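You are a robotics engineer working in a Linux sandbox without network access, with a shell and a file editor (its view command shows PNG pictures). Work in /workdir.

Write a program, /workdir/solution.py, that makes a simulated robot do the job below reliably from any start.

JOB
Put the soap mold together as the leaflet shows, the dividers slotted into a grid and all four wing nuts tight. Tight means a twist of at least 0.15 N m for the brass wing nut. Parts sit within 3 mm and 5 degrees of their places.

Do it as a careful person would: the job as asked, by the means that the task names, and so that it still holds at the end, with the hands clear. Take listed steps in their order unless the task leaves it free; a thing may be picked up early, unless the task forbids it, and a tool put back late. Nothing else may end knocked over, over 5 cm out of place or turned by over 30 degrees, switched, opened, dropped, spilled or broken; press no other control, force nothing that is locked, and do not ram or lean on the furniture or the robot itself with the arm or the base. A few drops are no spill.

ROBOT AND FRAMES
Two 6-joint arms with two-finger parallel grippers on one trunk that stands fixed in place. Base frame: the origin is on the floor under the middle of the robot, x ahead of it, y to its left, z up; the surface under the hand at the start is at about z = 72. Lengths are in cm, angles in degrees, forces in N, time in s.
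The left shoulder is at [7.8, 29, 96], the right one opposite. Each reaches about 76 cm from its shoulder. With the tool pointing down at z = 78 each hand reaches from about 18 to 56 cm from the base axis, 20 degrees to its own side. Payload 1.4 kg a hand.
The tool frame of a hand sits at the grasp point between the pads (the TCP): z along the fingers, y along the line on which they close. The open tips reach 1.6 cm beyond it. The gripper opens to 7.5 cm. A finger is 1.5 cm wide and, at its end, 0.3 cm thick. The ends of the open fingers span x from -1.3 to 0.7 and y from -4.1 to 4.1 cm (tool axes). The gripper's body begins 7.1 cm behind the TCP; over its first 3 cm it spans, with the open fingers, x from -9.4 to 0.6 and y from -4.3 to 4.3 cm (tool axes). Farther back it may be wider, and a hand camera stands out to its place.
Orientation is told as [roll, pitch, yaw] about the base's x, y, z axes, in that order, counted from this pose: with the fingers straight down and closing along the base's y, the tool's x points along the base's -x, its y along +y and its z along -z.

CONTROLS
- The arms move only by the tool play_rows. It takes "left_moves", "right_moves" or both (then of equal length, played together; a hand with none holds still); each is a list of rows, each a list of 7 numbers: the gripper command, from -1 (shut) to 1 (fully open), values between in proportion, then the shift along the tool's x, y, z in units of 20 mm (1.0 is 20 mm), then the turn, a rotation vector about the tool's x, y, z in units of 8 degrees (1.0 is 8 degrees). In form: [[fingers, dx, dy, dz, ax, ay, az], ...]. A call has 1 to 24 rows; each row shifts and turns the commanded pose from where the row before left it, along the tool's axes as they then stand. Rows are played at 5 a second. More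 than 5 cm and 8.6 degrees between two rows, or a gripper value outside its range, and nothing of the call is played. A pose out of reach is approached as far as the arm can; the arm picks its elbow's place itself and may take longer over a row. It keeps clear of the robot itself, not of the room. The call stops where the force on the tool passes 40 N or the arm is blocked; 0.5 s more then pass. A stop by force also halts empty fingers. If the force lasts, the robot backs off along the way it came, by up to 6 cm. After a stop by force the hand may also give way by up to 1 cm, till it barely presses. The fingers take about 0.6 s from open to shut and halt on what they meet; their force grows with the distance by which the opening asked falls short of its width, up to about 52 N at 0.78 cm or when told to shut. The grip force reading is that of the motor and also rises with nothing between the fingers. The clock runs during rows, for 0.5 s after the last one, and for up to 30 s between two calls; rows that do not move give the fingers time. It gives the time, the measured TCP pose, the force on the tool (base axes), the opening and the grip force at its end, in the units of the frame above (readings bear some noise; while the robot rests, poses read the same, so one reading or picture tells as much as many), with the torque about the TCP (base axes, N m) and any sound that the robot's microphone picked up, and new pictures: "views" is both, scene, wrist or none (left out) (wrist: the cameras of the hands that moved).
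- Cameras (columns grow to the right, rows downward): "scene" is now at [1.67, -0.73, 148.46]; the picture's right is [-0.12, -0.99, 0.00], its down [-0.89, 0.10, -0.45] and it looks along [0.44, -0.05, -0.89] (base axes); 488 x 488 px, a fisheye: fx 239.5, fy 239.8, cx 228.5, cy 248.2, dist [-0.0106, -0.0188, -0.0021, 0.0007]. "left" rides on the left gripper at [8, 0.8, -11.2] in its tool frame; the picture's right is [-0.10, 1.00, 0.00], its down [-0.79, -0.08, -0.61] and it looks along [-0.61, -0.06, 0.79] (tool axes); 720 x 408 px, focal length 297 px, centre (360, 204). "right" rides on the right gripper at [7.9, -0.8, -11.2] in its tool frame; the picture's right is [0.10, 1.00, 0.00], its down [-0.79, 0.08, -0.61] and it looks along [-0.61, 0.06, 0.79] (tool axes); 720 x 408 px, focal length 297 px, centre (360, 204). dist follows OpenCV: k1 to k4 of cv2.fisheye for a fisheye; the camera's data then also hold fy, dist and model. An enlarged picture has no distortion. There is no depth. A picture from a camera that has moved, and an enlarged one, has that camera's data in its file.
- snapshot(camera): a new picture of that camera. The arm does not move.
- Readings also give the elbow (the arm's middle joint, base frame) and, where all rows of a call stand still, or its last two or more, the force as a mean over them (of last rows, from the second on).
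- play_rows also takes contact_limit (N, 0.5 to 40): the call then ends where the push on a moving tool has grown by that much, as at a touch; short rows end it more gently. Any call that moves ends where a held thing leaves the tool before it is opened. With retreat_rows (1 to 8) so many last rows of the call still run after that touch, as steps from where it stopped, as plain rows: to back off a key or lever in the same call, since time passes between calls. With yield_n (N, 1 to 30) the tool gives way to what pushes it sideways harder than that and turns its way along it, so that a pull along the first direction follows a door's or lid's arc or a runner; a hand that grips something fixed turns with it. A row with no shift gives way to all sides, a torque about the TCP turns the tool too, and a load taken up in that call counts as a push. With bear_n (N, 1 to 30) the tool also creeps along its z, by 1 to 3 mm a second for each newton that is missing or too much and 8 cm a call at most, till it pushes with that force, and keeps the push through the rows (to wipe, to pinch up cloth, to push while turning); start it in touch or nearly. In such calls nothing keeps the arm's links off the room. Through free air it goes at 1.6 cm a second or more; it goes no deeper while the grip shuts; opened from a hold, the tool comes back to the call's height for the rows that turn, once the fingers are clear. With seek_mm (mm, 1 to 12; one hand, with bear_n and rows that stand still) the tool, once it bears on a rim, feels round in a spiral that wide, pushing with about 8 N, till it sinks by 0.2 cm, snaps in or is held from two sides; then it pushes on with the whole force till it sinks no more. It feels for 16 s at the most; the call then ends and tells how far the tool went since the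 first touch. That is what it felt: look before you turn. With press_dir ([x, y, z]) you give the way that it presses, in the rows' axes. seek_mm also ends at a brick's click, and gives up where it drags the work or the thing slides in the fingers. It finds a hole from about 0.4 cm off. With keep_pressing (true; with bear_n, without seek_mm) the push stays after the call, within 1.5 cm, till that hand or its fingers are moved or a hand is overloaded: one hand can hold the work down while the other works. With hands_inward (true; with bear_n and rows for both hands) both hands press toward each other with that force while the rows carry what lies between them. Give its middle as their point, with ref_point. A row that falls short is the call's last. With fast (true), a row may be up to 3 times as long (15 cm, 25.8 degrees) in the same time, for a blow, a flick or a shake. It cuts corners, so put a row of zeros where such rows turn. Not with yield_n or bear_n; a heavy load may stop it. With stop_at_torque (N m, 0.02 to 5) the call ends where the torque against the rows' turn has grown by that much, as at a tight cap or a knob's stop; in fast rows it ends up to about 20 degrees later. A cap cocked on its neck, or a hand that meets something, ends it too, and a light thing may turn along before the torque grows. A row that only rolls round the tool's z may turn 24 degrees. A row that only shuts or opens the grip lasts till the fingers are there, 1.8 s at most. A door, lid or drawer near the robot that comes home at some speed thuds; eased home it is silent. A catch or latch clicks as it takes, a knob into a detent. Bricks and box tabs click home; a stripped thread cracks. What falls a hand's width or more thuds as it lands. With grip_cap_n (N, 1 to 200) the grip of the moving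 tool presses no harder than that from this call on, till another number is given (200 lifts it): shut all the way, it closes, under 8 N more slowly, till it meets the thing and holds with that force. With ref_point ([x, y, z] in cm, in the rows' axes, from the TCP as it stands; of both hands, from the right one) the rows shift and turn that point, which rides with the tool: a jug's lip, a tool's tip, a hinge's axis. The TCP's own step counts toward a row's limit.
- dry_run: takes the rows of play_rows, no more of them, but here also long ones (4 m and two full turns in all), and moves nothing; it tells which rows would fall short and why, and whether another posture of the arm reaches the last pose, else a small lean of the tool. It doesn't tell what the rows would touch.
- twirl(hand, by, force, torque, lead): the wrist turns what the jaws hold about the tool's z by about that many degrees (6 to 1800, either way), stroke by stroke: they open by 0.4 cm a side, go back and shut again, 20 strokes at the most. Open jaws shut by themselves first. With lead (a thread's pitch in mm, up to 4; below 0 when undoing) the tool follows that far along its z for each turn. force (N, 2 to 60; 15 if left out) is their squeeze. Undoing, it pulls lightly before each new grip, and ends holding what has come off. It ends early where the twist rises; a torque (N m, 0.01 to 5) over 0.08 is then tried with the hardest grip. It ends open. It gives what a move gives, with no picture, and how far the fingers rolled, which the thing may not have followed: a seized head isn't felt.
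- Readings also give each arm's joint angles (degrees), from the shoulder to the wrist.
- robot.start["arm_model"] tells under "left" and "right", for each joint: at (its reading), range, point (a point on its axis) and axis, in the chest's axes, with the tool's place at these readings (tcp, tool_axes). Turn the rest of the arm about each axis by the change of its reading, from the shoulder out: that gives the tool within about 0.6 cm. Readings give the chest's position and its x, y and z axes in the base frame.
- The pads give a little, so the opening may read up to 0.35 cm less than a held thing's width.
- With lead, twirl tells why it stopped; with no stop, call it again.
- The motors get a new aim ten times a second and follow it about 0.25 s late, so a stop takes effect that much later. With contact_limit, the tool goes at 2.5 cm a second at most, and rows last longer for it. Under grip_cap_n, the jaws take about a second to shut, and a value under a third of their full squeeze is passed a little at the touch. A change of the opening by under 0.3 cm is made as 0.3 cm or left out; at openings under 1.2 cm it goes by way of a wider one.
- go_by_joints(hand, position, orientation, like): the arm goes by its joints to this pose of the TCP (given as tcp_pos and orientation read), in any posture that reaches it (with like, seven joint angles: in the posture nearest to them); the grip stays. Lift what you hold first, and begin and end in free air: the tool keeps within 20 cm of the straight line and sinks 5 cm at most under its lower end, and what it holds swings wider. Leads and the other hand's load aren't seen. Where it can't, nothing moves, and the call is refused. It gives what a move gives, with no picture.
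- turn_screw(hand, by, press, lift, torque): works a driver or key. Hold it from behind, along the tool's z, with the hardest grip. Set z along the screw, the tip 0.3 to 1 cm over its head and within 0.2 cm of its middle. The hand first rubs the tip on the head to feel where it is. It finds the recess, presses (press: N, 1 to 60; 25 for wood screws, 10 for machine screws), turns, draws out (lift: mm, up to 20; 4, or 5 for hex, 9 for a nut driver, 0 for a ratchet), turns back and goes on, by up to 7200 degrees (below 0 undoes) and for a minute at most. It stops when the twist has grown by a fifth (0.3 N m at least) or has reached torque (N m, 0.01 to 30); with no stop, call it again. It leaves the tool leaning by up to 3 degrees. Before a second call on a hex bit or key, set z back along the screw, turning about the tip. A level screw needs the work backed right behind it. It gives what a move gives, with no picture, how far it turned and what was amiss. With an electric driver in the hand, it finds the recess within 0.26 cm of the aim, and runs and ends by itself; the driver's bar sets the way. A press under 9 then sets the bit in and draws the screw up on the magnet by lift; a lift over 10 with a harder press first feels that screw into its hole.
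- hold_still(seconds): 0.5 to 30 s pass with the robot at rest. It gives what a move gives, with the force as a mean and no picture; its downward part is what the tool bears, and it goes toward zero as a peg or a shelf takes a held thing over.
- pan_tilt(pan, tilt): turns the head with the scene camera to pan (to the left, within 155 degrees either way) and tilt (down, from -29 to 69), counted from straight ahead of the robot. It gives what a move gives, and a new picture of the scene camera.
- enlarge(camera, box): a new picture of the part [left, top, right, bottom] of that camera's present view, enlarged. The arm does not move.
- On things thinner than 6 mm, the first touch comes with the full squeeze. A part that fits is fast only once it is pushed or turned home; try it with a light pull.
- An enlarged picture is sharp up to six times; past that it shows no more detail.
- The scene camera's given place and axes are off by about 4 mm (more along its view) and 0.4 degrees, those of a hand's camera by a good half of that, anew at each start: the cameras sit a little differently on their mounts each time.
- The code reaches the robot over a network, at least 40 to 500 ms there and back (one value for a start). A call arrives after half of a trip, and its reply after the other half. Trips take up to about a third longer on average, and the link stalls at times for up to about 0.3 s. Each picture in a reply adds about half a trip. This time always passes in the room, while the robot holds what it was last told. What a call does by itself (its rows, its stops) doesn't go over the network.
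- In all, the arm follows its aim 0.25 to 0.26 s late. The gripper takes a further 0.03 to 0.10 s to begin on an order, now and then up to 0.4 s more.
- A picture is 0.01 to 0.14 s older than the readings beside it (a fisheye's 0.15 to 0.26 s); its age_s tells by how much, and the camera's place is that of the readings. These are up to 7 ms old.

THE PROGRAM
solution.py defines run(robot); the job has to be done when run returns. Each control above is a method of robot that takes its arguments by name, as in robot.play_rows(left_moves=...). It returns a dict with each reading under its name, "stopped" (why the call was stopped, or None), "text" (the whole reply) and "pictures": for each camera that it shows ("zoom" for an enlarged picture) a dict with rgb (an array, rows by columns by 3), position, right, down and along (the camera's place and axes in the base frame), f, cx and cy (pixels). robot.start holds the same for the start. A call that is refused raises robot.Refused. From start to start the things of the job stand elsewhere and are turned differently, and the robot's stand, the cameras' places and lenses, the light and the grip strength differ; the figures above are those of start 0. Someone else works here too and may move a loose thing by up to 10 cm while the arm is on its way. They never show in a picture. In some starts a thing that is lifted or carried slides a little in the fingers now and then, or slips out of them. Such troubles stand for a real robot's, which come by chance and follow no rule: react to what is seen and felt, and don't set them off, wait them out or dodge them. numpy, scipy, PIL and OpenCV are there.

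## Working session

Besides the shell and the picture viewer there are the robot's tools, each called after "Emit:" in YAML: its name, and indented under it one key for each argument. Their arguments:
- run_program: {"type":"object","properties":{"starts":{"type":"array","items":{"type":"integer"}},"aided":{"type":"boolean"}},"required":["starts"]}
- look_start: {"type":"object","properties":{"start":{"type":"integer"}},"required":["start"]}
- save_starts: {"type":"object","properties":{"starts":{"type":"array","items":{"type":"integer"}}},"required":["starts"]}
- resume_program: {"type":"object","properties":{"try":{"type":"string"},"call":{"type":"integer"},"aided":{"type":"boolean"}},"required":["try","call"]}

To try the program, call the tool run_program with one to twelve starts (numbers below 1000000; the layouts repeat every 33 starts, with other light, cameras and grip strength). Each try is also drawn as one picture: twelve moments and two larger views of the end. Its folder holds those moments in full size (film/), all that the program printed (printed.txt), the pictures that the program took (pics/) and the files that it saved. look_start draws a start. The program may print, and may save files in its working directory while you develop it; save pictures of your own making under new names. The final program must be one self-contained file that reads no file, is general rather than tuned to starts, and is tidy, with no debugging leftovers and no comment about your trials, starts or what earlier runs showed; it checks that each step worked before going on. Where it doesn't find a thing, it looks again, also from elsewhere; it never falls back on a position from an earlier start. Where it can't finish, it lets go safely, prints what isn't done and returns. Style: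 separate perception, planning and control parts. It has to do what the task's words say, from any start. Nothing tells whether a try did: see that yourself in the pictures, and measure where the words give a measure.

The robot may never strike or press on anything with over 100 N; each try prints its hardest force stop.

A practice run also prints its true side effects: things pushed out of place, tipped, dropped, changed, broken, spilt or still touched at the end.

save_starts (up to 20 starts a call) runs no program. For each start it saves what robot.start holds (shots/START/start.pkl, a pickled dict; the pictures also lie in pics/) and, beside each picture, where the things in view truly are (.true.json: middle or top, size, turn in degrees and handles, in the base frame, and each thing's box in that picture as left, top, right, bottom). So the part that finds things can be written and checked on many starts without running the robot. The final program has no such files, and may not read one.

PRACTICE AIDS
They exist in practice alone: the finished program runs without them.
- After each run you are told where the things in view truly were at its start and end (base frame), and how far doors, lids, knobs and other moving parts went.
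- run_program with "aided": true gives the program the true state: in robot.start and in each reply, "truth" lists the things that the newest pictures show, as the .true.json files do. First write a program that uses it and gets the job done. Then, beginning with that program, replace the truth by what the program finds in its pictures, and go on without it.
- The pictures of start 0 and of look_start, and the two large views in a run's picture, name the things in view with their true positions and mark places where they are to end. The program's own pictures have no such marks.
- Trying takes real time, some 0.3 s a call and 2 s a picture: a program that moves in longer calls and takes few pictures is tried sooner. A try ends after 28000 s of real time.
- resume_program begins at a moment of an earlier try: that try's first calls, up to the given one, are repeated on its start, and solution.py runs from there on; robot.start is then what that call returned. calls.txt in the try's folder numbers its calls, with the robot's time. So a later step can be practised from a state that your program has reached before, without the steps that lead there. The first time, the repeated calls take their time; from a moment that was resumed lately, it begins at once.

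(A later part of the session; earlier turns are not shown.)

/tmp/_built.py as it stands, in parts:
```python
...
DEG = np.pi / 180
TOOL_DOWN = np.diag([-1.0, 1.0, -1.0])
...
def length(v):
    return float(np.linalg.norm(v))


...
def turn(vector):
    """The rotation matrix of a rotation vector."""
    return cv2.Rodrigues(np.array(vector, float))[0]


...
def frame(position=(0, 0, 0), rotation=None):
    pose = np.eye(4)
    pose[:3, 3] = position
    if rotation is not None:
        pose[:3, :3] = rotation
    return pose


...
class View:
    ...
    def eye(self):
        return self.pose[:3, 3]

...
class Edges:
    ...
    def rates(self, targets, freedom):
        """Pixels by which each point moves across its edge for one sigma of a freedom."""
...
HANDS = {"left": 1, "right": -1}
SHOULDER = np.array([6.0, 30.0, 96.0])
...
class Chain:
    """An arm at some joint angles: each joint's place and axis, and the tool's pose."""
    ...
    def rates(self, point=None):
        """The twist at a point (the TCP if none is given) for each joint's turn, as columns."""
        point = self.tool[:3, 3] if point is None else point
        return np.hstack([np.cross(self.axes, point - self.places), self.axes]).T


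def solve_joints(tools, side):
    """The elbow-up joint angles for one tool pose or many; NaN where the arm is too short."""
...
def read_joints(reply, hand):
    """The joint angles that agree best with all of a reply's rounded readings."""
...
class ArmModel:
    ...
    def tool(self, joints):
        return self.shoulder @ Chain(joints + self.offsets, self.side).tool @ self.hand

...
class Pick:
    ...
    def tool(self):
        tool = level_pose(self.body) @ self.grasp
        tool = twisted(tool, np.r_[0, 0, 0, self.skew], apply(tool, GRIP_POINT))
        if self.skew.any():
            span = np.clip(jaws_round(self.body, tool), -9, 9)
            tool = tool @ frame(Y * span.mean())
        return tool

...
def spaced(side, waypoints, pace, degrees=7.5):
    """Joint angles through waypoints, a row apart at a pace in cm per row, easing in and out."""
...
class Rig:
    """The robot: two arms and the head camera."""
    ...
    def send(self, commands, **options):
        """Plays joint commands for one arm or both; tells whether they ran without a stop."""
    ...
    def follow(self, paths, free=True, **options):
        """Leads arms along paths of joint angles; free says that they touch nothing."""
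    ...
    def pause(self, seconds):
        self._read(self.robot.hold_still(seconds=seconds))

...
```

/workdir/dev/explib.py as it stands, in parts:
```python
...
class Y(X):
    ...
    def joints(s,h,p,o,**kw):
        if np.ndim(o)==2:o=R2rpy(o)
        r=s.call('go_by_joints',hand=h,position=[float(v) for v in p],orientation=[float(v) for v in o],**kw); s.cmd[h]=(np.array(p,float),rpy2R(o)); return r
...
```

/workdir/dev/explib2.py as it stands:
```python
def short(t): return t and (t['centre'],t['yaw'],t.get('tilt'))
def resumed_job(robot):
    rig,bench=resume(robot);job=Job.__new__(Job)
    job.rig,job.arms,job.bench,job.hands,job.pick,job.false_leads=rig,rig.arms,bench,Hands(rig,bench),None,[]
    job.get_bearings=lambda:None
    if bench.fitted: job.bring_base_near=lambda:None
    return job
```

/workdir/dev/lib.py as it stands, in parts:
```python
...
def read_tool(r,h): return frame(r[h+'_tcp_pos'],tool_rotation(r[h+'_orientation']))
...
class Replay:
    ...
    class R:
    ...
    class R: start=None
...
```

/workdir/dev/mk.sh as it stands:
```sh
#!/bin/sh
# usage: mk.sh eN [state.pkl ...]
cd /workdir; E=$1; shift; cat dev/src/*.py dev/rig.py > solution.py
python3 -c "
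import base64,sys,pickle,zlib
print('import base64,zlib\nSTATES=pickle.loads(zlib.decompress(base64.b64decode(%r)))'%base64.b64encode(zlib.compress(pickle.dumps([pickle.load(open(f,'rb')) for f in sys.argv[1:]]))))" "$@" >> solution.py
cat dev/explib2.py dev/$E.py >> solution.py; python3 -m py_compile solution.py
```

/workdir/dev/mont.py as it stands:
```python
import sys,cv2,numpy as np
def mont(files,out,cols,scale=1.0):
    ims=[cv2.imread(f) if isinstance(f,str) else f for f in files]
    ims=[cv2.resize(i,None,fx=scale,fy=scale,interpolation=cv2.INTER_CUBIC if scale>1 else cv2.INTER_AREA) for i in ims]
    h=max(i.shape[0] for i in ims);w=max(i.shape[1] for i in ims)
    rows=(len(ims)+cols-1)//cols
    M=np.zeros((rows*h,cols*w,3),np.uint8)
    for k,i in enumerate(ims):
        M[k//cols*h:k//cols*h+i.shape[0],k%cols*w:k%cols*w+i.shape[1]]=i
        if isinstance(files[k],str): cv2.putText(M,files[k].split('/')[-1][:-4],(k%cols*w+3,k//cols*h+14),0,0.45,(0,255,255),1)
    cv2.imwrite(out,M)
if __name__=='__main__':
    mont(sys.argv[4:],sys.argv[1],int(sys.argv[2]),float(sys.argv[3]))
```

```bash
cd /workdir/dev; cat > t42.py <<'E'
from lib import *
run,a,b,hand,name=sys.argv[1],int(sys.argv[2]),int(sys.argv[3]),sys.argv[4],sys.argv[5]
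L=pickle.load(open('/workdir/runs/%s/log.pkl'%run,'rb'));side=HANDS[hand]
cmd=read_tool(L[0][2],hand);prev=None
for i,(n,kw,r,_) in enumerate(L[:b+1]):
    if hand+'_moves' not in kw: continue
    for row in kw[hand+'_moves']: cmd=cmd@frame(np.array(row[1:4])*2,turn(np.array(row[4:])*8*DEG))
    q=read_joints(r,hand);c=solve_joints(cmd,side)
    if r['stopped']: cmd=Chain(q,side).tool
    T=[t for t in r.get('truth',[]) if name in t['name']]
    p=np.array(r[hand+'_tcp_pos'])
    t=min(T,key=lambda t:length(np.array(t['centre'])-p)) if T else None
    if i>=a and prev: print(i,len(kw[hand+'_moves']),'dc',(c-prev[0])/DEG,'dq',(q-prev[1])/DEG,'c-q',(c-q)/DEG,'dp',p-prev[2],t and t['centre'])
    prev=c,q,p
E
python3 t42.py 036_start12 64 104 left 'long mold' | sed 's/  */ /g; s/\[ /[/g; s/ \]/]/g; s/0\.\([0-9]\)/.\1/g'
```

```text
64 2 dc [-.08 -.63 .17 .28 .05 .16] dq [.07 -.05 .01 .02 -.15 -0.] c-q [-.09 -.2 .27 -.42 .45 .1] dp [-.01 0. .03] [42.9, 6.8, 84.3]
65 1 dc [.81 -2.06 .47 .52 -1.11 -.64] dq [.42 -.62 .94 -.03 -.67 -.2] c-q [.31 -1.64 -.19 .13 .02 -.35] dp [-.23 .3 .04] [42.5, 6.9, 84.3]
66 1 dc [-.18 -.32 -.08 -1.23 1.03 .29] dq [-.07 -.28 -.16 -.51 .78 .03] c-q [.2 -1.68 -.12 -.59 .26 -.09] dp [.39 -.02 .28] [42.9, 6.9, 84.6]
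67 1 dc [-.14 .48 -.27 .11 -.9 .11] dq [-.06 .02 -.04 -.16 -.51 -.02] c-q [.12 -1.22 -.35 -.33 -.13 .04] dp [-.03 -.22 -.02] [42.9, 6.8, 84.6]
68 1 dc [-.09 .22 -.09 .66 .19 .03] dq [-.01 0. -.01 .35 0. -.01] c-q [.04 -1. -.43 -.02 .06 .07] dp [-.13 .07 .01] [42.8, 6.8, 84.6]
69 1 dc [-.02 1.78 -.09 -.97 .08 .01] dq [-.12 .48 -.14 -.9 .06 .05] c-q [.15 .3 -.38 -.09 .08 .03] dp [.27 -.27 -.31] [43.1, 6.6, 84.3]
70 2 dc [-.14 -.65 .11 -.25 .03 .06] dq [.11 .16 -.29 .32 -.16 0.] c-q [-.1 -.51 .02 -.66 .27 .09] dp [0. .03 .01] [43.1, 6.6, 84.3]
71 1 dc [.59 -1.62 -.57 1.72 -.64 -.5] dq [.25 -.12 -.6 1.49 -.27 -.16] c-q [.24 -2.01 .05 -.43 -.1 -.26] dp [-.2 .26 .37] [42.8, 6.8, 84.6]
72 1 dc [-.1 2.8 -.13 -.77 .15 .2] dq [-.1 .38 .17 -.98 .12 -0.] c-q [.24 .41 -.25 -.22 -.06 -.05] dp [.21 -.17 -.38] [43.0, 6.6, 84.4]
73 2 dc [-.24 -.76 .47 -.26 .17 .14] dq [-.1 .07 .15 -.1 .08 .08] c-q [.11 -.42 .06 -.38 .02 .01] dp [-.07 -.01 -.11] [43.0, 6.6, 84.2]
74 2 dc [.34 -2.03 .59 .91 -.32 -.34] dq [.14 -.72 .72 .43 -.23 -.09] c-q [.31 -1.74 -.07 .09 -.07 -.24] dp [-.34 .26 .23] [42.6, 6.8, 84.4]
75 1 dc [-.18 -.29 .12 -.32 1.1 .19] dq [-.03 -.02 -.04 -.01 .54 .04] c-q [.16 -2. .09 -.22 .49 -.1] dp [.09 .1 .05] [42.7, 7.0, 84.4]
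76 1 dc [-.1 -.06 -.13 -.08 -.12 .12] dq [-.06 -.28 .01 .03 .07 0.] c-q [.12 -1.77 -.05 -.33 .3 .03] dp [.03 -.03 .19] [42.7, 6.9, 84.7]
77 1 dc [-.08 2.5 -.1 -.9 -.02 .04] dq [-.12 .44 .07 -.87 .03 .04] c-q [.15 .29 -.22 -.36 .26 .02] dp [.17 -.21 -.36] [43.0, 6.8, 84.3]
78 2 dc [-.15 -.8 .29 -.03 -.18 .07] dq [-.05 -.02 .11 -.29 -.04 0.] c-q [.05 -.49 -.05 -.1 .12 .09] dp [.03 -.08 -.03] [43.1, 6.8, 84.3]
79 1 dc [.51 -1.52 -1.08 1.42 -.81 -.42] dq [.33 -.01 -.81 1.69 -.73 -.11] c-q [.23 -2.01 -.31 -.37 .03 -.22] dp [-.24 .18 .36] [42.7, 6.8, 84.6]
82 1 dc [-.1 .65 .04 .33 .98 .17] dq [-.1 -.09 .09 -.11 .9 -.05] c-q [.23 -1.27 -.36 .07 .12 -0.] dp [.13 .16 .04] [42.9, 7.0, 84.7]
83 1 dc [-.16 .11 .18 .02 -.87 .74] dq [-.03 .01 -.15 .49 -.62 .44] c-q [.1 -1.17 -.03 -.4 -.13 .3] dp [-.26 -.11 .05] [42.6, 7.0, 84.7]
84 1 dc [-.07 .11 -.11 -.69 .9 -.08] dq [-.05 0. -.06 -.36 .39 .02] c-q [.08 -1.06 -.08 -.73 .38 .2] dp [.19 -.04 .02] [42.8, 7.0, 84.8]
85 1 dc [-.07 1.08 -.07 .14 -.11 -.06] dq [-.13 .21 -.25 -.04 .19 -.05] c-q [.14 -.19 .1 -.55 .08 .19] dp [.08 -.08 -.04] [42.9, 6.9, 84.7]
86 1 dc [-.14 .76 -.25 .04 .11 -.09] dq [.02 .47 .12 -.34 -.03 -.03] c-q [-.01 .1 -.28 -.17 .22 .13] dp [.01 .01 -.4] [43.0, 6.9, 84.3]
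87 2 dc [.01 -.61 .4 -.34 -.24 -.09] dq [-.03 -0. .01 -.42 .02 .03] c-q [.02 -.51 .11 -.09 -.04 .01] dp [.14 -.11 -.01] [43.1, 6.8, 84.3]
88 1 dc [.59 -2.22 .84 .38 -.79 -.6] dq [.35 -.94 .87 .23 -.87 -.51] c-q [.27 -1.78 .08 .05 .04 -.08] dp [-.3 .2 .31] [42.7, 6.8, 84.6]
89 1 dc [-.14 -.11 -.04 -.41 1.01 .82] dq [-.1 -.15 .09 -.06 .6 .35] c-q [.23 -1.74 -.05 -.29 .45 .39] dp [.04 .08 .08] [42.8, 7.0, 84.7]
90 1 dc [-.16 2.51 -.09 -1.02 -.11 -.13] dq [-.04 .75 -.19 -.83 .19 .22] c-q [.11 .02 .05 -.49 .14 .04] dp [.27 -.13 -.47] [43.0, 6.8, 84.3]
91 2 dc [-.11 -.53 -.01 -.02 -.09 .05] dq [-.05 -.01 .02 -.16 -.12 -.01] c-q [.05 -.5 .02 -.35 .17 .09] dp [.01 -.1 0.] [43.1, 6.8, 84.2]
92 2 dc [.4 -1.88 -.69 1.44 -.73 -.69] dq [.24 -.55 .03 1.01 -.52 -.49] c-q [.21 -1.82 -.7 .08 -.04 -.11] dp [-.25 .2 .39] [42.7, 6.9, 84.6]
93 1 dc [-.08 .43 .35 .08 1.02 .09] dq [-.03 -.01 -.13 .13 .33 .08] c-q [.17 -1.38 -.22 .03 .65 -.1] dp [.04 .05 .07] [42.8, 7.0, 84.7]
94 1 dc [-.1 .19 -.04 .12 .08 .16] dq [-.22 -.04 .01 .22 .75 .02] c-q [.28 -1.15 -.27 -.07 -.02 .05] dp [-.03 .12 .05] [42.8, 7.1, 84.7]
95 1 dc [-.25 .06 .06 -.13 -1.1 .06] dq [-.06 .02 -.24 .23 -1.01 .02] c-q [.09 -1.11 .03 -.43 -.1 .08] dp [-.17 -.31 .06] [42.7, 6.9, 84.8]
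96 1 dc [-.08 .07 -.22 .16 1.05 .04] dq [.05 -.01 -.24 .24 .57 -.02] c-q [-.03 -1.03 .05 -.51 .38 .15] dp [.13 .17 .13] [42.8, 7.0, 84.9]
97 1 dc [.04 1.94 -.27 -.66 -.25 -.01] dq [-.03 .76 -0. -.75 -.09 -.02] c-q [.03 .14 -.22 -.41 .22 .15] dp [.13 -.16 -.57] [42.9, 7.0, 84.3]
98 2 dc [-.04 -.69 .27 .04 -.38 -.02] dq [.1 .11 -.01 -.05 -.1 .02] c-q [-.1 -.65 .07 -.32 -.06 .11] dp [.02 .04 -.06] [43.0, 6.9, 84.3]
99 1 dc [.5 -2.01 .6 .53 -.63 .04] dq [.11 -.99 .73 .08 -.47 .01] c-q [.29 -1.67 -.06 .13 -.22 .14] dp [-.22 .08 .39] [42.7, 6.9, 84.6]
100 1 dc [-.16 2.43 -.07 -1.24 .06 0.] dq [-.14 .36 -.11 -.92 -.11 .18] c-q [.27 .4 -.02 -.19 -.04 -.04] dp [.23 -.33 -.23] [43.0, 6.7, 84.5]
101 2 dc [-.28 -.9 -.02 -.18 -.04 .17] dq [-.06 .36 -.23 .07 -.03 .01] c-q [.06 -.87 .18 -.44 -.05 .12] dp [-.01 -.05 -.16] [43.0, 6.6, 84.3]
102 2 dc [.44 -1.49 -.28 1.42 .7 -.49] dq [.3 -.6 -.1 1.11 .13 -.25] c-q [.2 -1.75 -0. -.13 .52 -.12] dp [-.12 .38 .49] [42.8, 6.9, 84.8]
```

```bash
cd /workdir/dev; cat > t43.py <<'E'
from lib import *
def series(run,hand):
    L=pickle.load(open('/workdir/runs/%s/log.pkl'%run,'rb'));side=HANDS[hand]
    cmd=read_tool(L[0][2],hand);out=[];q=read_joints(L[0][2],hand);c=q
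    tr={int(l.split()[0]):l.split()[2] for l in open('/workdir/runs/%s/trace.txt'%run) if l[0].isdigit()}
    for i,(n,kw,r,_) in enumerate(L):
        if hand+'_moves' not in kw: continue
        q0,c0=q,c
        for row in kw[hand+'_moves']:
            cl=cmd;cmd=cmd@frame(np.array(row[1:4])*2,turn(np.array(row[4:])*8*DEG))
        q=read_joints(r,hand);c=solve_joints(cmd,side)
        out.append(dict(i=i,n=len(kw[hand+'_moves']),q0=q0/DEG,c0=c0/DEG,q=q/DEG,c=c/DEG,last=(c-solve_joints(cl,side))/DEG,stop=bool(r['stopped']) or 'out of reach' in r['text'],tap=tr.get(i),nxt=tr.get(i+1),
            reach=length((Chain(q,side).tool[:3,3]-SHOULDER*(1,side,1))[:2]),F=r[hand+'_ft_force'],w=r[hand+'_grip_width']))
        if out[-1]['stop']: cmd=Chain(q,side).tool;c=q
    return out
if __name__=='__main__':
  S={}
  for s in (1,2,4,5,6,8,9,11,12,14):
    for hand in HANDS:
        o=series('036_start%d'%s,hand);S[s,hand]=o;res=[]
        for j in range(6):
            v=[];R=[]
            for a,b in zip(o,o[1:]):
                if a['stop'] or b['stop'] or 'tap' in(a['tap'],a['nxt'],b['tap'],b['nxt']) or b['n']>2: continue
                da,db=(a['q']-a['q0'])[j],(b['q']-b['q0'])[j]
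                if abs(da)>.15 and abs(db)>.15 and da*db<0 and a['last'][j]*da>0 and abs(b['q']-b['q0']).max()<4:
                    v.append(((b['c']-b['q'])-(a['c']-a['q']))[j]*np.sign(db)/2);R.append(b['reach'])
            res.append('%.2f±%.2f(%d%s)'%(np.median(v),1.48*np.median(np.abs(v-np.median(v))),len(v),' r%.0f'%np.median(R) if j==1 else '') if v else '-')
        print(s,hand[0],*res)
  pickle.dump(S,open('/tmp/series.pkl','wb'))
E
python3 t43.py
```

```text
1 l 0.09±0.12(8) 0.73±0.09(15 r39) -0.06±0.16(11) 0.10±0.20(46) 0.22±0.11(26) 0.26±0.11(69)
1 r -0.04±0.16(9) 0.73±0.16(20 r32) -0.02±0.19(23) 0.16±0.16(69) 0.21±0.09(70) 0.22±0.06(63)
2 l -0.02±0.04(17) 0.79±0.14(27 r42) -0.03±0.17(9) 0.16±0.16(146) 0.21±0.13(90) 0.24±0.09(44)
2 r - 0.68±0.10(2 r35) 0.31±0.14(3) -0.07±0.01(5) 0.26±0.06(9) 0.21±0.08(14)
4 l 0.15±0.10(5) 0.68±0.12(4 r42) -0.02±0.09(4) 0.08±0.11(26) 0.22±0.06(15) 0.24±0.03(5)
4 r 0.03±0.20(22) 0.49±0.24(29 r31) 0.21±0.26(28) -0.02±0.25(52) 0.16±0.09(45) 0.26±0.10(25)
5 l -0.00±0.13(11) 0.81±0.10(41 r40) -0.01±0.20(28) 0.14±0.15(163) 0.22±0.10(101) 0.23±0.08(59)
5 r -0.05±0.07(3) 0.62±0.14(8 r31) -0.11±0.05(3) -0.12±0.26(8) 0.13±0.13(19) 0.18±0.07(18)
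6 l 0.04±0.15(11) 0.72±0.29(15 r45) 0.38±0.26(32) 0.07±0.22(71) 0.26±0.11(37) 0.25±0.14(40)
6 r -0.01±0.18(9) 0.71±0.30(23 r38) 0.30±0.40(25) 0.05±0.26(47) 0.14±0.19(39) 0.18±0.12(42)
8 l 0.07±0.15(3) 0.78±0.07(15 r47) 0.10±0.36(14) 0.02±0.23(47) 0.23±0.11(42) 0.21±0.10(62)
8 r -0.08±0.14(9) 0.56±0.16(36 r24) 0.22±0.30(18) 0.05±0.25(44) 0.18±0.19(33) 0.24±0.11(37)
9 l -0.06±0.03(5) 0.73±0.09(6 r39) -0.08±0.08(8) 0.11±0.23(36) 0.20±0.09(35) 0.21±0.06(21)
9 r 0.10±0.12(4) 0.82±0.95(7 r48) -0.04±0.30(8) -0.06±0.17(10) 0.25±0.11(8) 0.17±0.12(10)
11 l -0.08±0.04(10) 0.70±0.07(14 r34) 0.25±0.11(4) 0.08±0.22(58) 0.22±0.18(26) 0.23±0.11(17)
11 r 0.02±0.10(7) 0.71±0.16(37 r37) 0.38±0.19(21) 0.14±0.13(98) 0.19±0.10(85) 0.21±0.11(61)
12 l -0.10±0.14(6) 0.66±0.14(19 r34) 0.03±0.32(12) 0.16±0.15(57) 0.22±0.10(88) 0.23±0.05(23)
12 r 0.11±0.18(10) 0.74±0.13(20 r39) -0.08±0.11(9) 0.12±0.16(56) 0.21±0.11(52) 0.17±0.07(62)
14 l 0.12±0.06(3) 0.76±0.06(15 r36) -0.07±0.20(6) 0.10±0.19(32) 0.20±0.10(43) 0.26±0.07(10)
14 r 0.08±0.08(24) 0.85±0.57(34 r43) 0.48±0.88(37) 0.27±0.44(75) 0.19±0.19(88) 0.24±0.08(72)
```

```bash
cd /workdir/dev; cat > e24.py <<'E'
def go(robot):
    MAX_CALLS[0]=900;MAX_WALL[0]=1500
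    rig=Rig(robot);R=np.random.default_rng(3);out=[]
    goal={a:solve_joints(frame((44,12*a.side,88),turn(Z*(60*DEG*a.side))@TOOL_DOWN),a.side) for a in rig.arms}
    rig.follow({a:spaced(a.side,[a.joints,goal[a]],2.5) for a in rig.arms})
    for rows,single,count in((1,0,50),(3,0,50),(8,0,40),(1,1,48),(4,1,48)):
        for k in range(count):
            P={};B={}
            for a in rig.arms:
                moved=(np.arange(6)==k%6) if single else R.random(6)<.6
                step=R.uniform(.03,.7,6)*DEG*np.where(R.random(6)<.5+(goal[a]-a.joints)/DEG*.25,1,-1)
                nd=np.where(moved,np.sign(step),a.drive)
                c0=a.command.copy();c1=c0+moved*(step+(nd-a.drive)*a.lag);jump=c0+moved*(nd-a.drive)*a.lag*.8
                P[a]=[c1] if rows==1 else [jump+(c1-jump)*(i/(rows-1)) for i in range(rows)]
                B[a]=(a.joints.copy(),c0,c1,moved*step,a.drive.copy(),nd);a.drive=nd
            rig.send(P)
            for a in rig.arms: out.append((rows,single,a.hand,*B[a],a.joints.copy()))
    pickle.dump(out,open('steps.pkl','wb'))
E
cd ..; sh dev/mk.sh e24
```

```text
(no output)
```

Emit:
run_program:
  starts: [12,5]
  aided: true

```text
start 12: the program ran to its end; ended at 371 s after 237 calls; force stops 0; side effects: none; picture: runs/037_start12/film.png
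truly, at the start (base frame, cm): long mold wall middle [52.7, 27.9, 74.5], turned -6.0 degrees; short mold wall middle [55.5, -23.6, 74.5], turned -96.0 degrees; dark clamp bar middle [30.9, -31.9, 72.6], turned 100.0 degrees; long mold wall middle [53.0, 33.6, 74.5], turned 0.0 degrees; short mold wall middle [69.9, -20.4, 74.5], turned 14.0 degrees; dark clamp bar middle [48.2, 51.4, 72.6], turned -180.0 degrees; long white divider middle [46.5, 45.1, 75.0], turned 2.0 degrees; long white divider middle [46.6, 40.9, 75.0], turned 2.0 degrees; short green divider middle [44.1, -13.6, 75.0], turned 5.0 degrees; short green divider middle [44.4, -17.8, 75.0], turned 5.0 degrees; short green divider middle [44.8, -22.0, 75.0], turned 5.0 degrees; short green divider middle [45.1, -26.2, 75.0], turned 5.0 degrees; brass wing nut middle [35.4, 27.9, 72.7], turned -26.0 degrees; brass wing nut middle [37.6, 0.2, 72.7], turned -15.0 degrees; brass wing nut middle [68.3, 8.7, 72.7], turned -94.0 degrees; brass wing nut middle [28.9, -18.5, 72.7], turned 130.0 degrees
truly, at the end (base frame, cm): long mold wall middle [52.7, 27.9, 74.5], turned -6.0 degrees; short mold wall middle [55.5, -23.6, 74.5], turned -96.0 degrees; dark clamp bar middle [30.9, -31.9, 72.6], turned 100.0 degrees; long mold wall middle [53.0, 33.6, 74.5], turned 0.0 degrees; short mold wall middle [69.9, -20.4, 74.5], turned 14.0 degrees; dark clamp bar middle [48.2, 51.4, 72.6], turned -180.0 degrees; long white divider middle [46.5, 45.1, 75.0], turned 2.0 degrees; long white divider middle [46.6, 40.9, 75.0], turned 2.0 degrees; short green divider middle [44.1, -13.6, 75.0], turned 5.0 degrees; short green divider middle [44.4, -17.8, 75.0], turned 5.0 degrees; short green divider middle [44.8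, -22.0, 75.0], turned 5.0 degrees; short green divider middle [45.1, -26.2, 75.0], turned 5.0 degrees; brass wing nut middle [35.4, 27.9, 72.7], turned -26.0 degrees; brass wing nut middle [37.6, 0.2, 72.7], turned -15.0 degrees; brass wing nut middle [68.3, 8.7, 72.7], turned -94.0 degrees; brass wing nut middle [28.9, -18.5, 72.7], turned 130.0 degrees
wall 198 s, cpu 2 s, 238 calls

start 5: the program ran to its end; ended at 296 s after 237 calls; force stops 0; side effects: none; picture: runs/037_start5/film.png
truly, at the start (base frame, cm): long mold wall middle [54.8, 10.9, 74.5], turned 1.0 degrees; short mold wall middle [54.3, -34.6, 74.5], turned -90.0 degrees; dark clamp bar middle [46.8, -53.9, 72.6], turned -17.0 degrees; long mold wall middle [52.9, 16.3, 74.5], turned -1.0 degrees; short mold wall middle [70.5, -36.5, 74.5], turned -49.0 degrees; dark clamp bar middle [45.9, 37.8, 72.6], turned 8.0 degrees; long white divider middle [44.8, 27.7, 75.0], turned -14.0 degrees; long white divider middle [43.8, 23.7, 75.0], turned -14.0 degrees; short green divider middle [42.6, -27.2, 75.0], turned 6.0 degrees; short green divider middle [43.0, -31.4, 75.0], turned 6.0 degrees; short green divider middle [43.4, -35.5, 75.0], turned 6.0 degrees; short green divider middle [43.9, -39.7, 75.0], turned 6.0 degrees; brass wing nut middle [39.9, -4.4, 72.7], turned -94.0 degrees; brass wing nut middle [23.8, 3.8, 72.7], turned -141.0 degrees; brass wing nut middle [29.2, 0.7, 72.7], turned 54.0 degrees; brass wing nut middle [34.0, -20.3, 72.7], turned -30.0 degrees
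truly, at the end (base frame, cm): long mold wall middle [54.8, 10.9, 74.5], turned 1.0 degrees; short mold wall middle [54.3, -34.6, 74.5], turned -90.0 degrees; long mold wall middle [52.9, 16.3, 74.5], turned -1.0 degrees; short mold wall middle [70.5, -36.5, 74.5], turned -49.0 degrees; dark clamp bar middle [45.9, 37.8, 72.6], turned 8.0 degrees; long white divider middle [44.8, 27.7, 75.0], turned -14.0 degrees; long white divider middle [43.8, 23.7, 75.0], turned -14.0 degrees; short green divider middle [42.6, -27.2, 75.0], turned 6.0 degrees; short green divider middle [43.0, -31.4, 75.0], turned 6.0 degrees; short green divider middle [43.4, -35.5, 75.0], turned 6.0 degrees; short green divider middle [43.9, -39.7, 75.0], turned 6.0 degrees; brass wing nut middle [39.9, -4.4, 72.7], turned -94.0 degrees; brass wing nut middle [23.8, 3.8, 72.7], turned -141.0 degrees; brass wing nut middle [29.2, 0.7, 72.7], turned 54.0 degrees; brass wing nut middle [34.0, -20.3, 72.7], turned -30.0 degrees; soap mold base middle [55.0, -7.0, 76.8], turned -90.0 degrees
wall 161 s, cpu 2 s, 238 calls
```

```bash
cd /workdir/dev; cat > t44.py <<'E'
from lib import *
D={s:pickle.load(open('/workdir/runs/037_start%d/steps.pkl'%s,'rb')) for s in (12,5)}
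for rows,single in((1,0),(3,0),(8,0),(1,1),(4,1)):
    E=[d for s in D for d in D[s] if d[:2]==(rows,single)]
    q0,c0,c1,step,d0,d1,q1=(np.array([e[k] for e in E]) for k in range(3,10))
    dq=(q1-q0)/DEG;st=step/DEG;m=st!=0
    print(rows,single)
    print('  still rms',np.array([dq[~m[:,j],j].std() for j in range(6)]),' along last drive',np.array([(dq*d0)[~m[:,j],j].mean() for j in range(6)]))
    for nm,sel in(('same',d0==d1),('rev',d0==-d1)):
        e=(dq-st)*np.sign(st)
        print('  ',nm,'bias',np.array([e[m[:,j]&sel[:,j],j].mean() for j in range(6)]),'sd',np.array([e[m[:,j]&sel[:,j],j].std() for j in range(6)]))
    # absolute: c-q against drive
    out=[]
    for j in range(6):
        r=[];lags=[]
        for s in D:
            for h in HANDS:
                F=[d for d in D[s] if d[:3]==(rows,single,h) and d[6][j]]
                A=np.array([[1,d[8][j]] for d in F]);y=np.array([(d[5]-d[9])[j] for d in F])/DEG
                x=np.linalg.lstsq(A,y,rcond=None)[0];r+=list(y-A@x);lags.append(x[1])
        out.append('%s %.2f'%(np.array(lags),np.std(r)))
    print('   abs lag/sd',*out)
import matplotlib;matplotlib.use('Agg')
E
sed -i '$d' t44.py; python3 t44.py
```

```text
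1 0
  still rms [0.1  0.21 0.23 0.24 0.15 0.14]  along last drive [0.04 0.12 0.09 0.04 0.07 0.08]
   same bias [-0.01  0.06  0.    0.04 -0.02 -0.02] sd [0.12 0.27 0.32 0.33 0.18 0.18]
   rev bias [ 0.1  -0.07  0.32  0.24  0.16  0.14] sd [0.1  0.22 0.32 0.23 0.19 0.19]
   abs lag/sd [0.25 0.25 0.22 0.22] 0.10 [0.82 0.84 0.82 0.76] 0.23 [0.26 0.27 0.25 0.21] 0.31 [0.12 0.17 0.19 0.18] 0.23 [0.24 0.31 0.26 0.25] 0.13 [0.35 0.2  0.31 0.28] 0.15
3 0
  still rms [0.12 0.24 0.26 0.24 0.17 0.17]  along last drive [0.05 0.15 0.09 0.1  0.08 0.11]
   same bias [-0.01 -0.06 -0.03 -0.04  0.04 -0.06] sd [0.13 0.26 0.26 0.29 0.17 0.22]
   rev bias [0.15 0.18 0.36 0.3  0.18 0.14] sd [0.13 0.24 0.3  0.27 0.21 0.22]
   abs lag/sd [0.21 0.24 0.17 0.22] 0.09 [0.76 0.71 0.77 0.71] 0.19 [0.21 0.21 0.27 0.24] 0.24 [0.17 0.14 0.19 0.13] 0.22 [0.27 0.27 0.28 0.28] 0.14 [0.35 0.25 0.3  0.3 ] 0.15
8 0
  still rms [0.11 0.2  0.23 0.25 0.18 0.17]  along last drive [0.05 0.12 0.08 0.11 0.09 0.12]
   same bias [-0.1  -0.06  0.02 -0.01 -0.12 -0.01] sd [0.09 0.23 0.28 0.3  0.2  0.22]
   rev bias [0.13 0.13 0.51 0.3  0.17 0.12] sd [0.11 0.24 0.29 0.31 0.2  0.22]
   abs lag/sd [0.24 0.25 0.22 0.26] 0.11 [0.79 0.74 0.78 0.66] 0.20 [0.21 0.15 0.2  0.07] 0.30 [0.15 0.2  0.17 0.14] 0.23 [0.26 0.29 0.38 0.26] 0.15 [0.33 0.25 0.31 0.3 ] 0.18
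1 1
  still rms [0.09 0.18 0.17 0.22 0.12 0.13]  along last drive [0.03 0.07 0.03 0.04 0.04 0.05]
   same bias [-0.09 -0.16 -0.03 -0.12 -0.13 -0.24] sd [0.11 0.19 0.14 0.19 0.1  0.12]
   rev bias [0.1  0.   0.49 0.44 0.19 0.22] sd [0.11 0.2  0.4  0.28 0.16 0.16]
   abs lag/sd [0.27 0.29 0.27 0.29] 0.10 [0.86 0.91 0.95 0.87] 0.18 [-0.04  0.05  0.14  0.43] 0.22 [0.4  0.22 0.06 0.16] 0.19 [0.37 0.31 0.34 0.28] 0.15 [0.3  0.31 0.36 0.41] 0.12
4 1
  still rms [0.09 0.14 0.16 0.22 0.14 0.14]  along last drive [0.02 0.07 0.01 0.05 0.05 0.05]
   same bias [-0.07 -0.19 -0.18 -0.17 -0.21 -0.13] sd [0.09 0.11 0.22 0.22 0.16 0.18]
   rev bias [0.19 0.2  0.59 0.14 0.2  0.23] sd [0.13 0.21 0.26 0.22 0.1  0.15]
   abs lag/sd [0.28 0.32 0.29 0.11] 0.09 [0.82 0.84 0.84 0.84] 0.17 [-0.01  0.13  0.22  0.14] 0.22 [0.3  0.15 0.42 0.24] 0.21 [0.4  0.4  0.35 0.35] 0.09 [0.41 0.33 0.27 0.34] 0.12
```

```bash
cd /workdir/dev; cat > t45.py <<'E'
from lib import *
D={s:pickle.load(open('/workdir/runs/037_start%d/steps.pkl'%s,'rb')) for s in (12,5)}
E=[d for d in D[12] if d[:3]==(4,1,'left')]
for d in E[:36]: print('dc',(d[5]-d[4])/DEG,'dq',(d[9]-d[3])/DEG,'c-q',(d[5]-d[9])/DEG)
R=[];C=[]
for s in D:
  for h in HANDS:
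    E=[d for d in D[s] if d[2]==h]
    y=np.array([d[5]-d[9] for d in E]);dr=np.array([d[8] for d in E])
    for j in range(6):
        A=np.column_stack([np.ones(len(E)),dr[:,j]]);y[:,j]-=A@np.linalg.lstsq(A,y[:,j],rcond=None)[0]
    R+=list(y/DEG);J=Chain(E[0][3],HANDS[h]).rates();C+=list(y@J.T*[1,1,1,57,57,57])
R=np.array(R);print(R.std(0));print(np.corrcoef(R.T));print(np.std(C,0));print('lag1',[np.corrcoef(R[1:,j],R[:-1,j])[0,1].round(2) for j in range(6)])
E
python3 t45.py
```

```text
dc [0.53 0.   0.   0.   0.   0.  ] dq [ 0.36  0.1  -0.12  0.2  -0.03 -0.18] c-q [ 0.37  0.09 -1.12  0.73  0.01 -0.35]
dc [0.  1.6 0.  0.  0.  0. ] dq [ 0.2   0.46 -0.16  0.12 -0.1  -0.1 ] c-q [ 0.17  1.22 -0.97  0.61  0.12 -0.25]
dc [0.   0.   0.53 0.   0.   0.  ] dq [ 0.02  0.01  0.52 -0.2   0.07 -0.01] c-q [ 0.15  1.21 -0.95  0.81  0.05 -0.24]
dc [ 0.    0.    0.   -0.79  0.    0.  ] dq [ 0.06  0.15  0.02 -0.5  -0.04  0.02] c-q [ 0.09  1.06 -0.98  0.52  0.09 -0.26]
dc [0.   0.   0.   0.   0.61 0.  ] dq [ 0.01 -0.   -0.07  0.    0.36  0.01] c-q [ 0.09  1.06 -0.91  0.51  0.34 -0.26]
dc [0.   0.   0.   0.   0.   1.11] dq [-0.04  0.   -0.01  0.    0.27  0.37] c-q [ 0.13  1.06 -0.9   0.51  0.07  0.47]
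dc [0.27 0.   0.   0.   0.   0.  ] dq [ 0.11  0.09 -0.09  0.08  0.19  0.52] c-q [ 0.29  0.97 -0.82  0.43 -0.12 -0.05]
dc [0.   0.56 0.   0.   0.   0.  ] dq [ 0.06  0.33 -0.06  0.02 -0.06 -0.03] c-q [ 0.22  1.19 -0.76  0.41 -0.06 -0.02]
dc [ 0.    0.   -1.21  0.    0.    0.  ] dq [ 0.15  0.46 -1.33  0.21 -0.05 -0.02] c-q [ 0.08  0.73 -0.63  0.19 -0.01 -0.01]
dc [0.  0.  0.  0.8 0.  0. ] dq [-0.02  0.01  0.1   0.29  0.07  0.17] c-q [ 0.1   0.73 -0.73  0.71 -0.08 -0.18]
dc [0.  0.  0.  0.  0.6 0. ] dq [ 0.04 -0.01 -0.01  0.02  0.24 -0.03] c-q [ 0.06  0.73 -0.73  0.69  0.27 -0.15]
dc [ 0.    0.    0.    0.    0.   -0.81] dq [-0.03  0.    0.04 -0.01  0.16 -0.39] c-q [ 0.09  0.73 -0.77  0.69  0.12 -0.57]
dc [0.25 0.   0.   0.   0.   0.  ] dq [ 0.11  0.   -0.02  0.02  0.13 -0.1 ] c-q [ 0.23  0.73 -0.74  0.68 -0.01 -0.47]
dc [ 0.   -1.97  0.    0.    0.    0.  ] dq [ 0.04 -0.83 -0.11  0.28  0.06 -0.04] c-q [ 0.2  -0.41 -0.63  0.39 -0.07 -0.42]
dc [0.   0.   0.91 0.   0.   0.  ] dq [ 0.07 -0.48  1.32 -0.4   0.06 -0.05] c-q [ 0.13  0.07 -1.04  0.79 -0.14 -0.37]
dc [ 0.    0.    0.   -0.72  0.    0.  ] dq [ 0.01  0.01 -0.04 -0.28 -0.    0.05] c-q [ 0.12  0.06 -0.99  0.35 -0.13 -0.42]
dc [0.  0.  0.  0.  0.7 0. ] dq [ 0.03 -0.   -0.11  0.02  0.31 -0.01] c-q [ 0.09  0.06 -0.88  0.33  0.26 -0.4 ]
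dc [0.   0.   0.   0.   0.   0.96] dq [ 0.01  0.   -0.04  0.    0.32  0.29] c-q [ 0.08  0.06 -0.84  0.33 -0.06  0.27]
dc [-0.84  0.    0.    0.    0.    0.  ] dq [-0.64  0.08  0.05 -0.37  0.21  0.24] c-q [-0.12 -0.02 -0.89  0.7  -0.27  0.03]
dc [0.  1.8 0.  0.  0.  0. ] dq [ 0.12  0.52  0.27 -0.02 -0.22  0.09] c-q [-0.24  1.26 -1.16  0.71 -0.05 -0.06]
dc [0.  0.  0.6 0.  0.  0. ] dq [-0.17  0.15  0.49 -0.07  0.24 -0.03] c-q [-0.06  1.11 -1.05  0.78 -0.29 -0.03]
dc [0.  0.  0.  0.7 0.  0. ] dq [ 0.04 -0.01  0.1   0.15  0.02  0.07] c-q [-0.1   1.12 -1.16  1.33 -0.31 -0.1 ]
dc [ 0.    0.    0.    0.   -1.04  0.  ] dq [ 0.05  0.15 -0.2   0.69 -0.72 -0.13] c-q [-0.15  0.98 -0.95  0.64 -0.63  0.02]
dc [0.   0.   0.   0.   0.   0.33] dq [-0.01  0.    0.02 -0.02 -0.    0.06] c-q [-0.14  0.98 -0.97  0.66 -0.62  0.3 ]
dc [1.14 0.   0.   0.   0.   0.  ] dq [ 0.9   0.03  0.   -0.01 -0.13  0.31] c-q [ 0.09  0.95 -0.97  0.67 -0.49 -0.02]
dc [ 0.   -2.12  0.    0.    0.    0.  ] dq [ 0.   -0.81 -0.12  0.16 -0.11  0.04] c-q [ 0.09 -0.36 -0.85  0.5  -0.38 -0.06]
dc [ 0.   0.  -1.1  0.   0.   0. ] dq [-0.   -0.02 -1.01  0.09 -0.03  0.05] c-q [ 0.09 -0.35 -0.95  0.41 -0.35 -0.1 ]
dc [0.   0.   0.   0.38 0.   0.  ] dq [-0.06 -0.27  0.13  0.06  0.04  0.05] c-q [ 0.16 -0.07 -1.08  0.73 -0.39 -0.15]
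dc [ 0.    0.    0.    0.   -0.26  0.  ] dq [ 0.06 -0.05 -0.08 -0.04 -0.25 -0.1 ] c-q [ 0.1  -0.03 -1.    0.77 -0.41 -0.05]
dc [0.   0.   0.   0.   0.   0.54] dq [-0.01 -0.   -0.    0.02  0.05  0.25] c-q [ 0.11 -0.02 -0.99  0.75 -0.45  0.24]
dc [-1.2  0.   0.   0.   0.   0. ] dq [-0.81 -0.04  0.08 -0.04 -0.14  0.21] c-q [-0.27  0.01 -1.07  0.79 -0.31  0.03]
dc [0.   2.12 0.   0.   0.   0.  ] dq [-0.13  1.03 -0.1   0.28  0.    0.06] c-q [-0.14  1.1  -0.97  0.51 -0.31 -0.04]
dc [ 0.    0.   -0.54  0.    0.    0.  ] dq [-0.01  0.13 -0.53  0.03 -0.04 -0.05] c-q [-0.13  0.97 -0.97  0.48 -0.27  0.01]
dc [ 0.    0.    0.   -0.75  0.    0.  ] dq [ 0.02  0.02 -0.   -0.4  -0.1   0.05] c-q [-0.15  0.96 -0.97  0.12 -0.16 -0.04]
dc [0.   0.   0.   0.   1.23 0.  ] dq [ 0.2  -0.1   0.15 -0.69  0.89 -0.04] c-q [-0.35  1.06 -1.12  0.81  0.17 -0.  ]
dc [0.   0.   0.   0.   0.   0.14] dq [-0.22  0.09 -0.15  0.25  0.16  0.04] c-q [-0.13  0.96 -0.97  0.56  0.02  0.09]
[0.17 0.26 0.34 0.26 0.16 0.23]
[[ 1.   -0.21 -0.08  0.34 -0.45 -0.66]
 [-0.21  1.   -0.59  0.29  0.03  0.09]
 [-0.08 -0.59  1.   -0.56  0.14  0.14]
 [ 0.34  0.29 -0.56  1.   -0.15 -0.31]
 [-0.45  0.03  0.14 -0.15  1.    0.32]
 [-0.66  0.09  0.14 -0.31  0.32  1.  ]]
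[0.13 0.11 0.15 0.18 0.28 0.17]
lag1 [np.float64(0.79), np.float64(0.61), np.float64(0.71), np.float64(0.49), np.float64(0.45), np.float64(0.68)]
```

```bash
cd /workdir/dev; cat > e24.py <<'E'
def go(robot):
    MAX_CALLS[0]=900;MAX_WALL[0]=1500
    rig=Rig(robot);R=np.random.default_rng(3);out=[]
    goal={a:solve_joints(frame((44,12*a.side,88),turn(Z*(60*DEG*a.side))@TOOL_DOWN),a.side) for a in rig.arms}
    rig.follow({a:spaced(a.side,[a.joints,goal[a]],2.5) for a in rig.arms})
    C={a:a.command.copy() for a in rig.arms}
    def do(tag,d,rows=1):
        if d is None: rig.pause(1.0)
        else: rig.send({a:[C[a]+np.array(x)*DEG for x in (d if np.ndim(d)==2 else [d]*rows)] for a in rig.arms})
        out.append((tag,[(a.command-C[a])/DEG for a in rig.arms],[(a.joints-C[a])/DEG for a in rig.arms]))
    z=np.zeros(6)
    for k in range(4): do('zero',z)
    for s in (1.5,-1.5):
        do('step',z+s)
        for k in range(2): do('hold',None)
        for k in range(4): do('zero',z+s)
        do('zero10',z+s,10)
    for s in np.r_[np.arange(-1.4,1.5,.1),np.arange(1.5,-1.5,-.1)]: do('ramp',z+s)
    for j in (1,2,3):
        do('reset',z)
        for s in np.r_[np.arange(0,1.5,.15),np.arange(1.5,-1.5,-.15)]: do('ramp%d'%j,np.eye(6)[j]*s)
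    pickle.dump(out,open('steps.pkl','wb'))
E
cd ..; sh dev/mk.sh e24
```

```text
(no output)
```

Emit:
run_program:
  starts: [12]
  aided: true

```text
start 12: the program ran to its end; ended at 201 s after 173 calls; force stops 0; side effects: none; picture: runs/038_start12/film.png
truly, at the start (base frame, cm): long mold wall middle [52.7, 27.9, 74.5], turned -6.0 degrees; short mold wall middle [55.5, -23.6, 74.5], turned -96.0 degrees; dark clamp bar middle [30.9, -31.9, 72.6], turned 100.0 degrees; long mold wall middle [53.0, 33.6, 74.5], turned 0.0 degrees; short mold wall middle [69.9, -20.4, 74.5], turned 14.0 degrees; dark clamp bar middle [48.2, 51.4, 72.6], turned -180.0 degrees; long white divider middle [46.5, 45.1, 75.0], turned 2.0 degrees; long white divider middle [46.6, 40.9, 75.0], turned 2.0 degrees; short green divider middle [44.1, -13.6, 75.0], turned 5.0 degrees; short green divider middle [44.4, -17.8, 75.0], turned 5.0 degrees; short green divider middle [44.8, -22.0, 75.0], turned 5.0 degrees; short green divider middle [45.1, -26.2, 75.0], turned 5.0 degrees; brass wing nut middle [35.4, 27.9, 72.7], turned -26.0 degrees; brass wing nut middle [37.6, 0.2, 72.7], turned -15.0 degrees; brass wing nut middle [68.3, 8.7, 72.7], turned -94.0 degrees; brass wing nut middle [28.9, -18.5, 72.7], turned 130.0 degrees
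truly, at the end (base frame, cm): long mold wall middle [52.7, 27.9, 74.5], turned -6.0 degrees; short mold wall middle [55.5, -23.6, 74.5], turned -96.0 degrees; dark clamp bar middle [30.9, -31.9, 72.6], turned 100.0 degrees; long mold wall middle [53.0, 33.6, 74.5], turned 0.0 degrees; short mold wall middle [69.9, -20.4, 74.5], turned 14.0 degrees; dark clamp bar middle [48.2, 51.4, 72.6], turned -180.0 degrees; long white divider middle [46.5, 45.1, 75.0], turned 2.0 degrees; long white divider middle [46.6, 40.9, 75.0], turned 2.0 degrees; short green divider middle [44.1, -13.6, 75.0], turned 5.0 degrees; short green divider middle [44.4, -17.8, 75.0], turned 5.0 degrees; short green divider middle [44.8, -22.0, 75.0], turned 5.0 degrees; short green divider middle [45.1, -26.2, 75.0], turned 5.0 degrees; brass wing nut middle [35.4, 27.9, 72.7], turned -26.0 degrees; brass wing nut middle [37.6, 0.2, 72.7], turned -15.0 degrees; brass wing nut middle [68.3, 8.7, 72.7], turned -94.0 degrees; brass wing nut middle [28.9, -18.5, 72.7], turned 130.0 degrees
wall 109 s, cpu 1 s, 174 calls
```

```bash
cd /workdir/dev; cat plot.py | head -30; cat > t46.py <<'E'
from lib import *
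O=pickle.load(open('/workdir/runs/038_start12/steps.pkl','rb'))
for t,c,q in O[:20]: print(t,c[0][0].round(1),q[0]-c[0],q[1]-c[1])
W=1500;im=np.full((6*150,W,3),255,np.uint8);n=len(O)
for j in range(6):
    f=lambda v:np.column_stack([np.arange(n)*W/n,j*150+75-np.array(v)*30]).astype(np.int32)
    cv2.polylines(im,[f([o[1][0][j] for o in O])],False,(0,0,0))
    for a,col in((0,(0,0,255)),(1,(255,0,0))):
        P=f([o[2][a][j] for o in O]);cv2.polylines(im,[P],False,col)
        for p in P: cv2.circle(im,tuple(map(int,p)),2,col,-1)
cv2.imwrite('/tmp/m.png',im)
E
python3 t46.py
```

```text
import numpy as np,cv2
COL=[(0,0,220),(0,150,0),(220,0,0),(0,150,200),(200,0,200),(150,150,0),(0,0,0),(120,120,120)]
def plot(series,title='',w=330,h=230,dots=False):
    im=np.full((h,w,3),255,np.uint8)
    X=np.concatenate([np.ravel(s[0]) for s in series]);Y=np.concatenate([np.ravel(s[1]) for s in series])
    x0,x1,y0,y1=np.nanmin(X),np.nanmax(X)+1e-9,np.nanmin(Y),np.nanmax(Y)+1e-9
    f=lambda x,y:(int(35+(x-x0)/(x1-x0)*(w-42)),int(h-16-(y-y0)/(y1-y0)*(h-34)))
    if y0<0<y1: cv2.line(im,f(x0,0),f(x1,0),(210,210,210))
    if x0<0<x1: cv2.line(im,f(0,y0),f(0,y1),(210,210,210))
    for k,s in enumerate(series):
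        P=[f(a,b) for a,b in zip(s[0],s[1])]
        for a,b in zip(P,P[1:]):
            if not dots: cv2.line(im,a,b,COL[k%8],1,cv2.LINE_AA)
        for a in P: cv2.circle(im,a,2 if dots else 1,COL[k%8],-1)
    T=lambda t,p:cv2.putText(im,t,p,0,.38,(0,0,0),1,cv2.LINE_AA)
    T(title,(60,11));T('%.2f'%y1,(0,22));T('%.2f'%y0,(0,h-16));T('%.2f'%x0,(35,h-3));T('%.2f'%x1,(w-45,h-3))
    return im
zero 0.0 [ 0.3  -0.48  0.09  0.49  0.11 -0.51] [-0.23 -0.75  0.36  0.17 -0.17  0.35]
zero 0.0 [ 0.3  -0.48  0.09  0.49  0.1  -0.51] [-0.23 -0.75  0.35  0.18 -0.17  0.36]
zero 0.0 [ 0.3  -0.48  0.08  0.47  0.1  -0.51] [-0.22 -0.75  0.35  0.17 -0.16  0.35]
zero 0.0 [ 0.29 -0.48  0.08  0.47  0.09 -0.5 ] [-0.22 -0.75  0.35  0.17 -0.16  0.35]
step 1.5 [-0.22 -1.05  0.15 -0.42 -0.08 -0.38] [-0.26 -0.84  0.03 -0.22 -0.3  -0.23]
hold 1.5 [-0.16 -0.89  0.1  -0.26 -0.07 -0.36] [-0.27 -0.83  0.34 -0.29 -0.3  -0.22]
hold 1.5 [-0.15 -0.89  0.12 -0.27 -0.07 -0.36] [-0.27 -0.82  0.35 -0.28 -0.3  -0.23]
zero 1.5 [-0.14 -0.88  0.14 -0.28 -0.05 -0.37] [-0.27 -0.82  0.37 -0.3  -0.3  -0.23]
zero 1.5 [-0.14 -0.88  0.14 -0.28 -0.05 -0.37] [-0.26 -0.82  0.37 -0.28 -0.3  -0.23]
zero 1.5 [-0.13 -0.88  0.15 -0.29 -0.04 -0.37] [-0.26 -0.82  0.39 -0.3  -0.3  -0.23]
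zero 1.5 [-0.13 -0.88  0.15 -0.29 -0.04 -0.37] [-0.26 -0.82  0.39 -0.29 -0.3  -0.23]
zero10 1.5 [-0.12 -0.88  0.17 -0.3  -0.02 -0.38] [-0.26 -0.81  0.41 -0.29 -0.29 -0.23]
step -1.5 [0.   0.7  0.6  0.03 0.54 0.57] [0.07 0.76 0.55 0.26 0.42 0.17]
hold -1.5 [-0.    0.69  0.55  0.05  0.53  0.56] [0.08 0.75 0.5  0.23 0.44 0.16]
hold -1.5 [-0.01  0.69  0.5   0.08  0.52  0.57] [0.07 0.75 0.47 0.22 0.43 0.16]
zero -1.5 [-0.01  0.69  0.48  0.05  0.52  0.57] [0.07 0.76 0.44 0.25 0.43 0.16]
zero -1.5 [-0.02  0.69  0.46  0.05  0.56  0.57] [0.08 0.75 0.41 0.26 0.45 0.16]
zero -1.5 [-0.02  0.68  0.44  0.06  0.55  0.57] [0.08 0.75 0.39 0.25 0.45 0.16]
zero -1.5 [-0.02  0.68  0.43  0.08  0.54  0.57] [0.08 0.75 0.38 0.27 0.45 0.17]
zero10 -1.5 [-0.03  0.67  0.41  0.07  0.53  0.57] [0.07 0.74 0.33 0.29 0.45 0.17]
```

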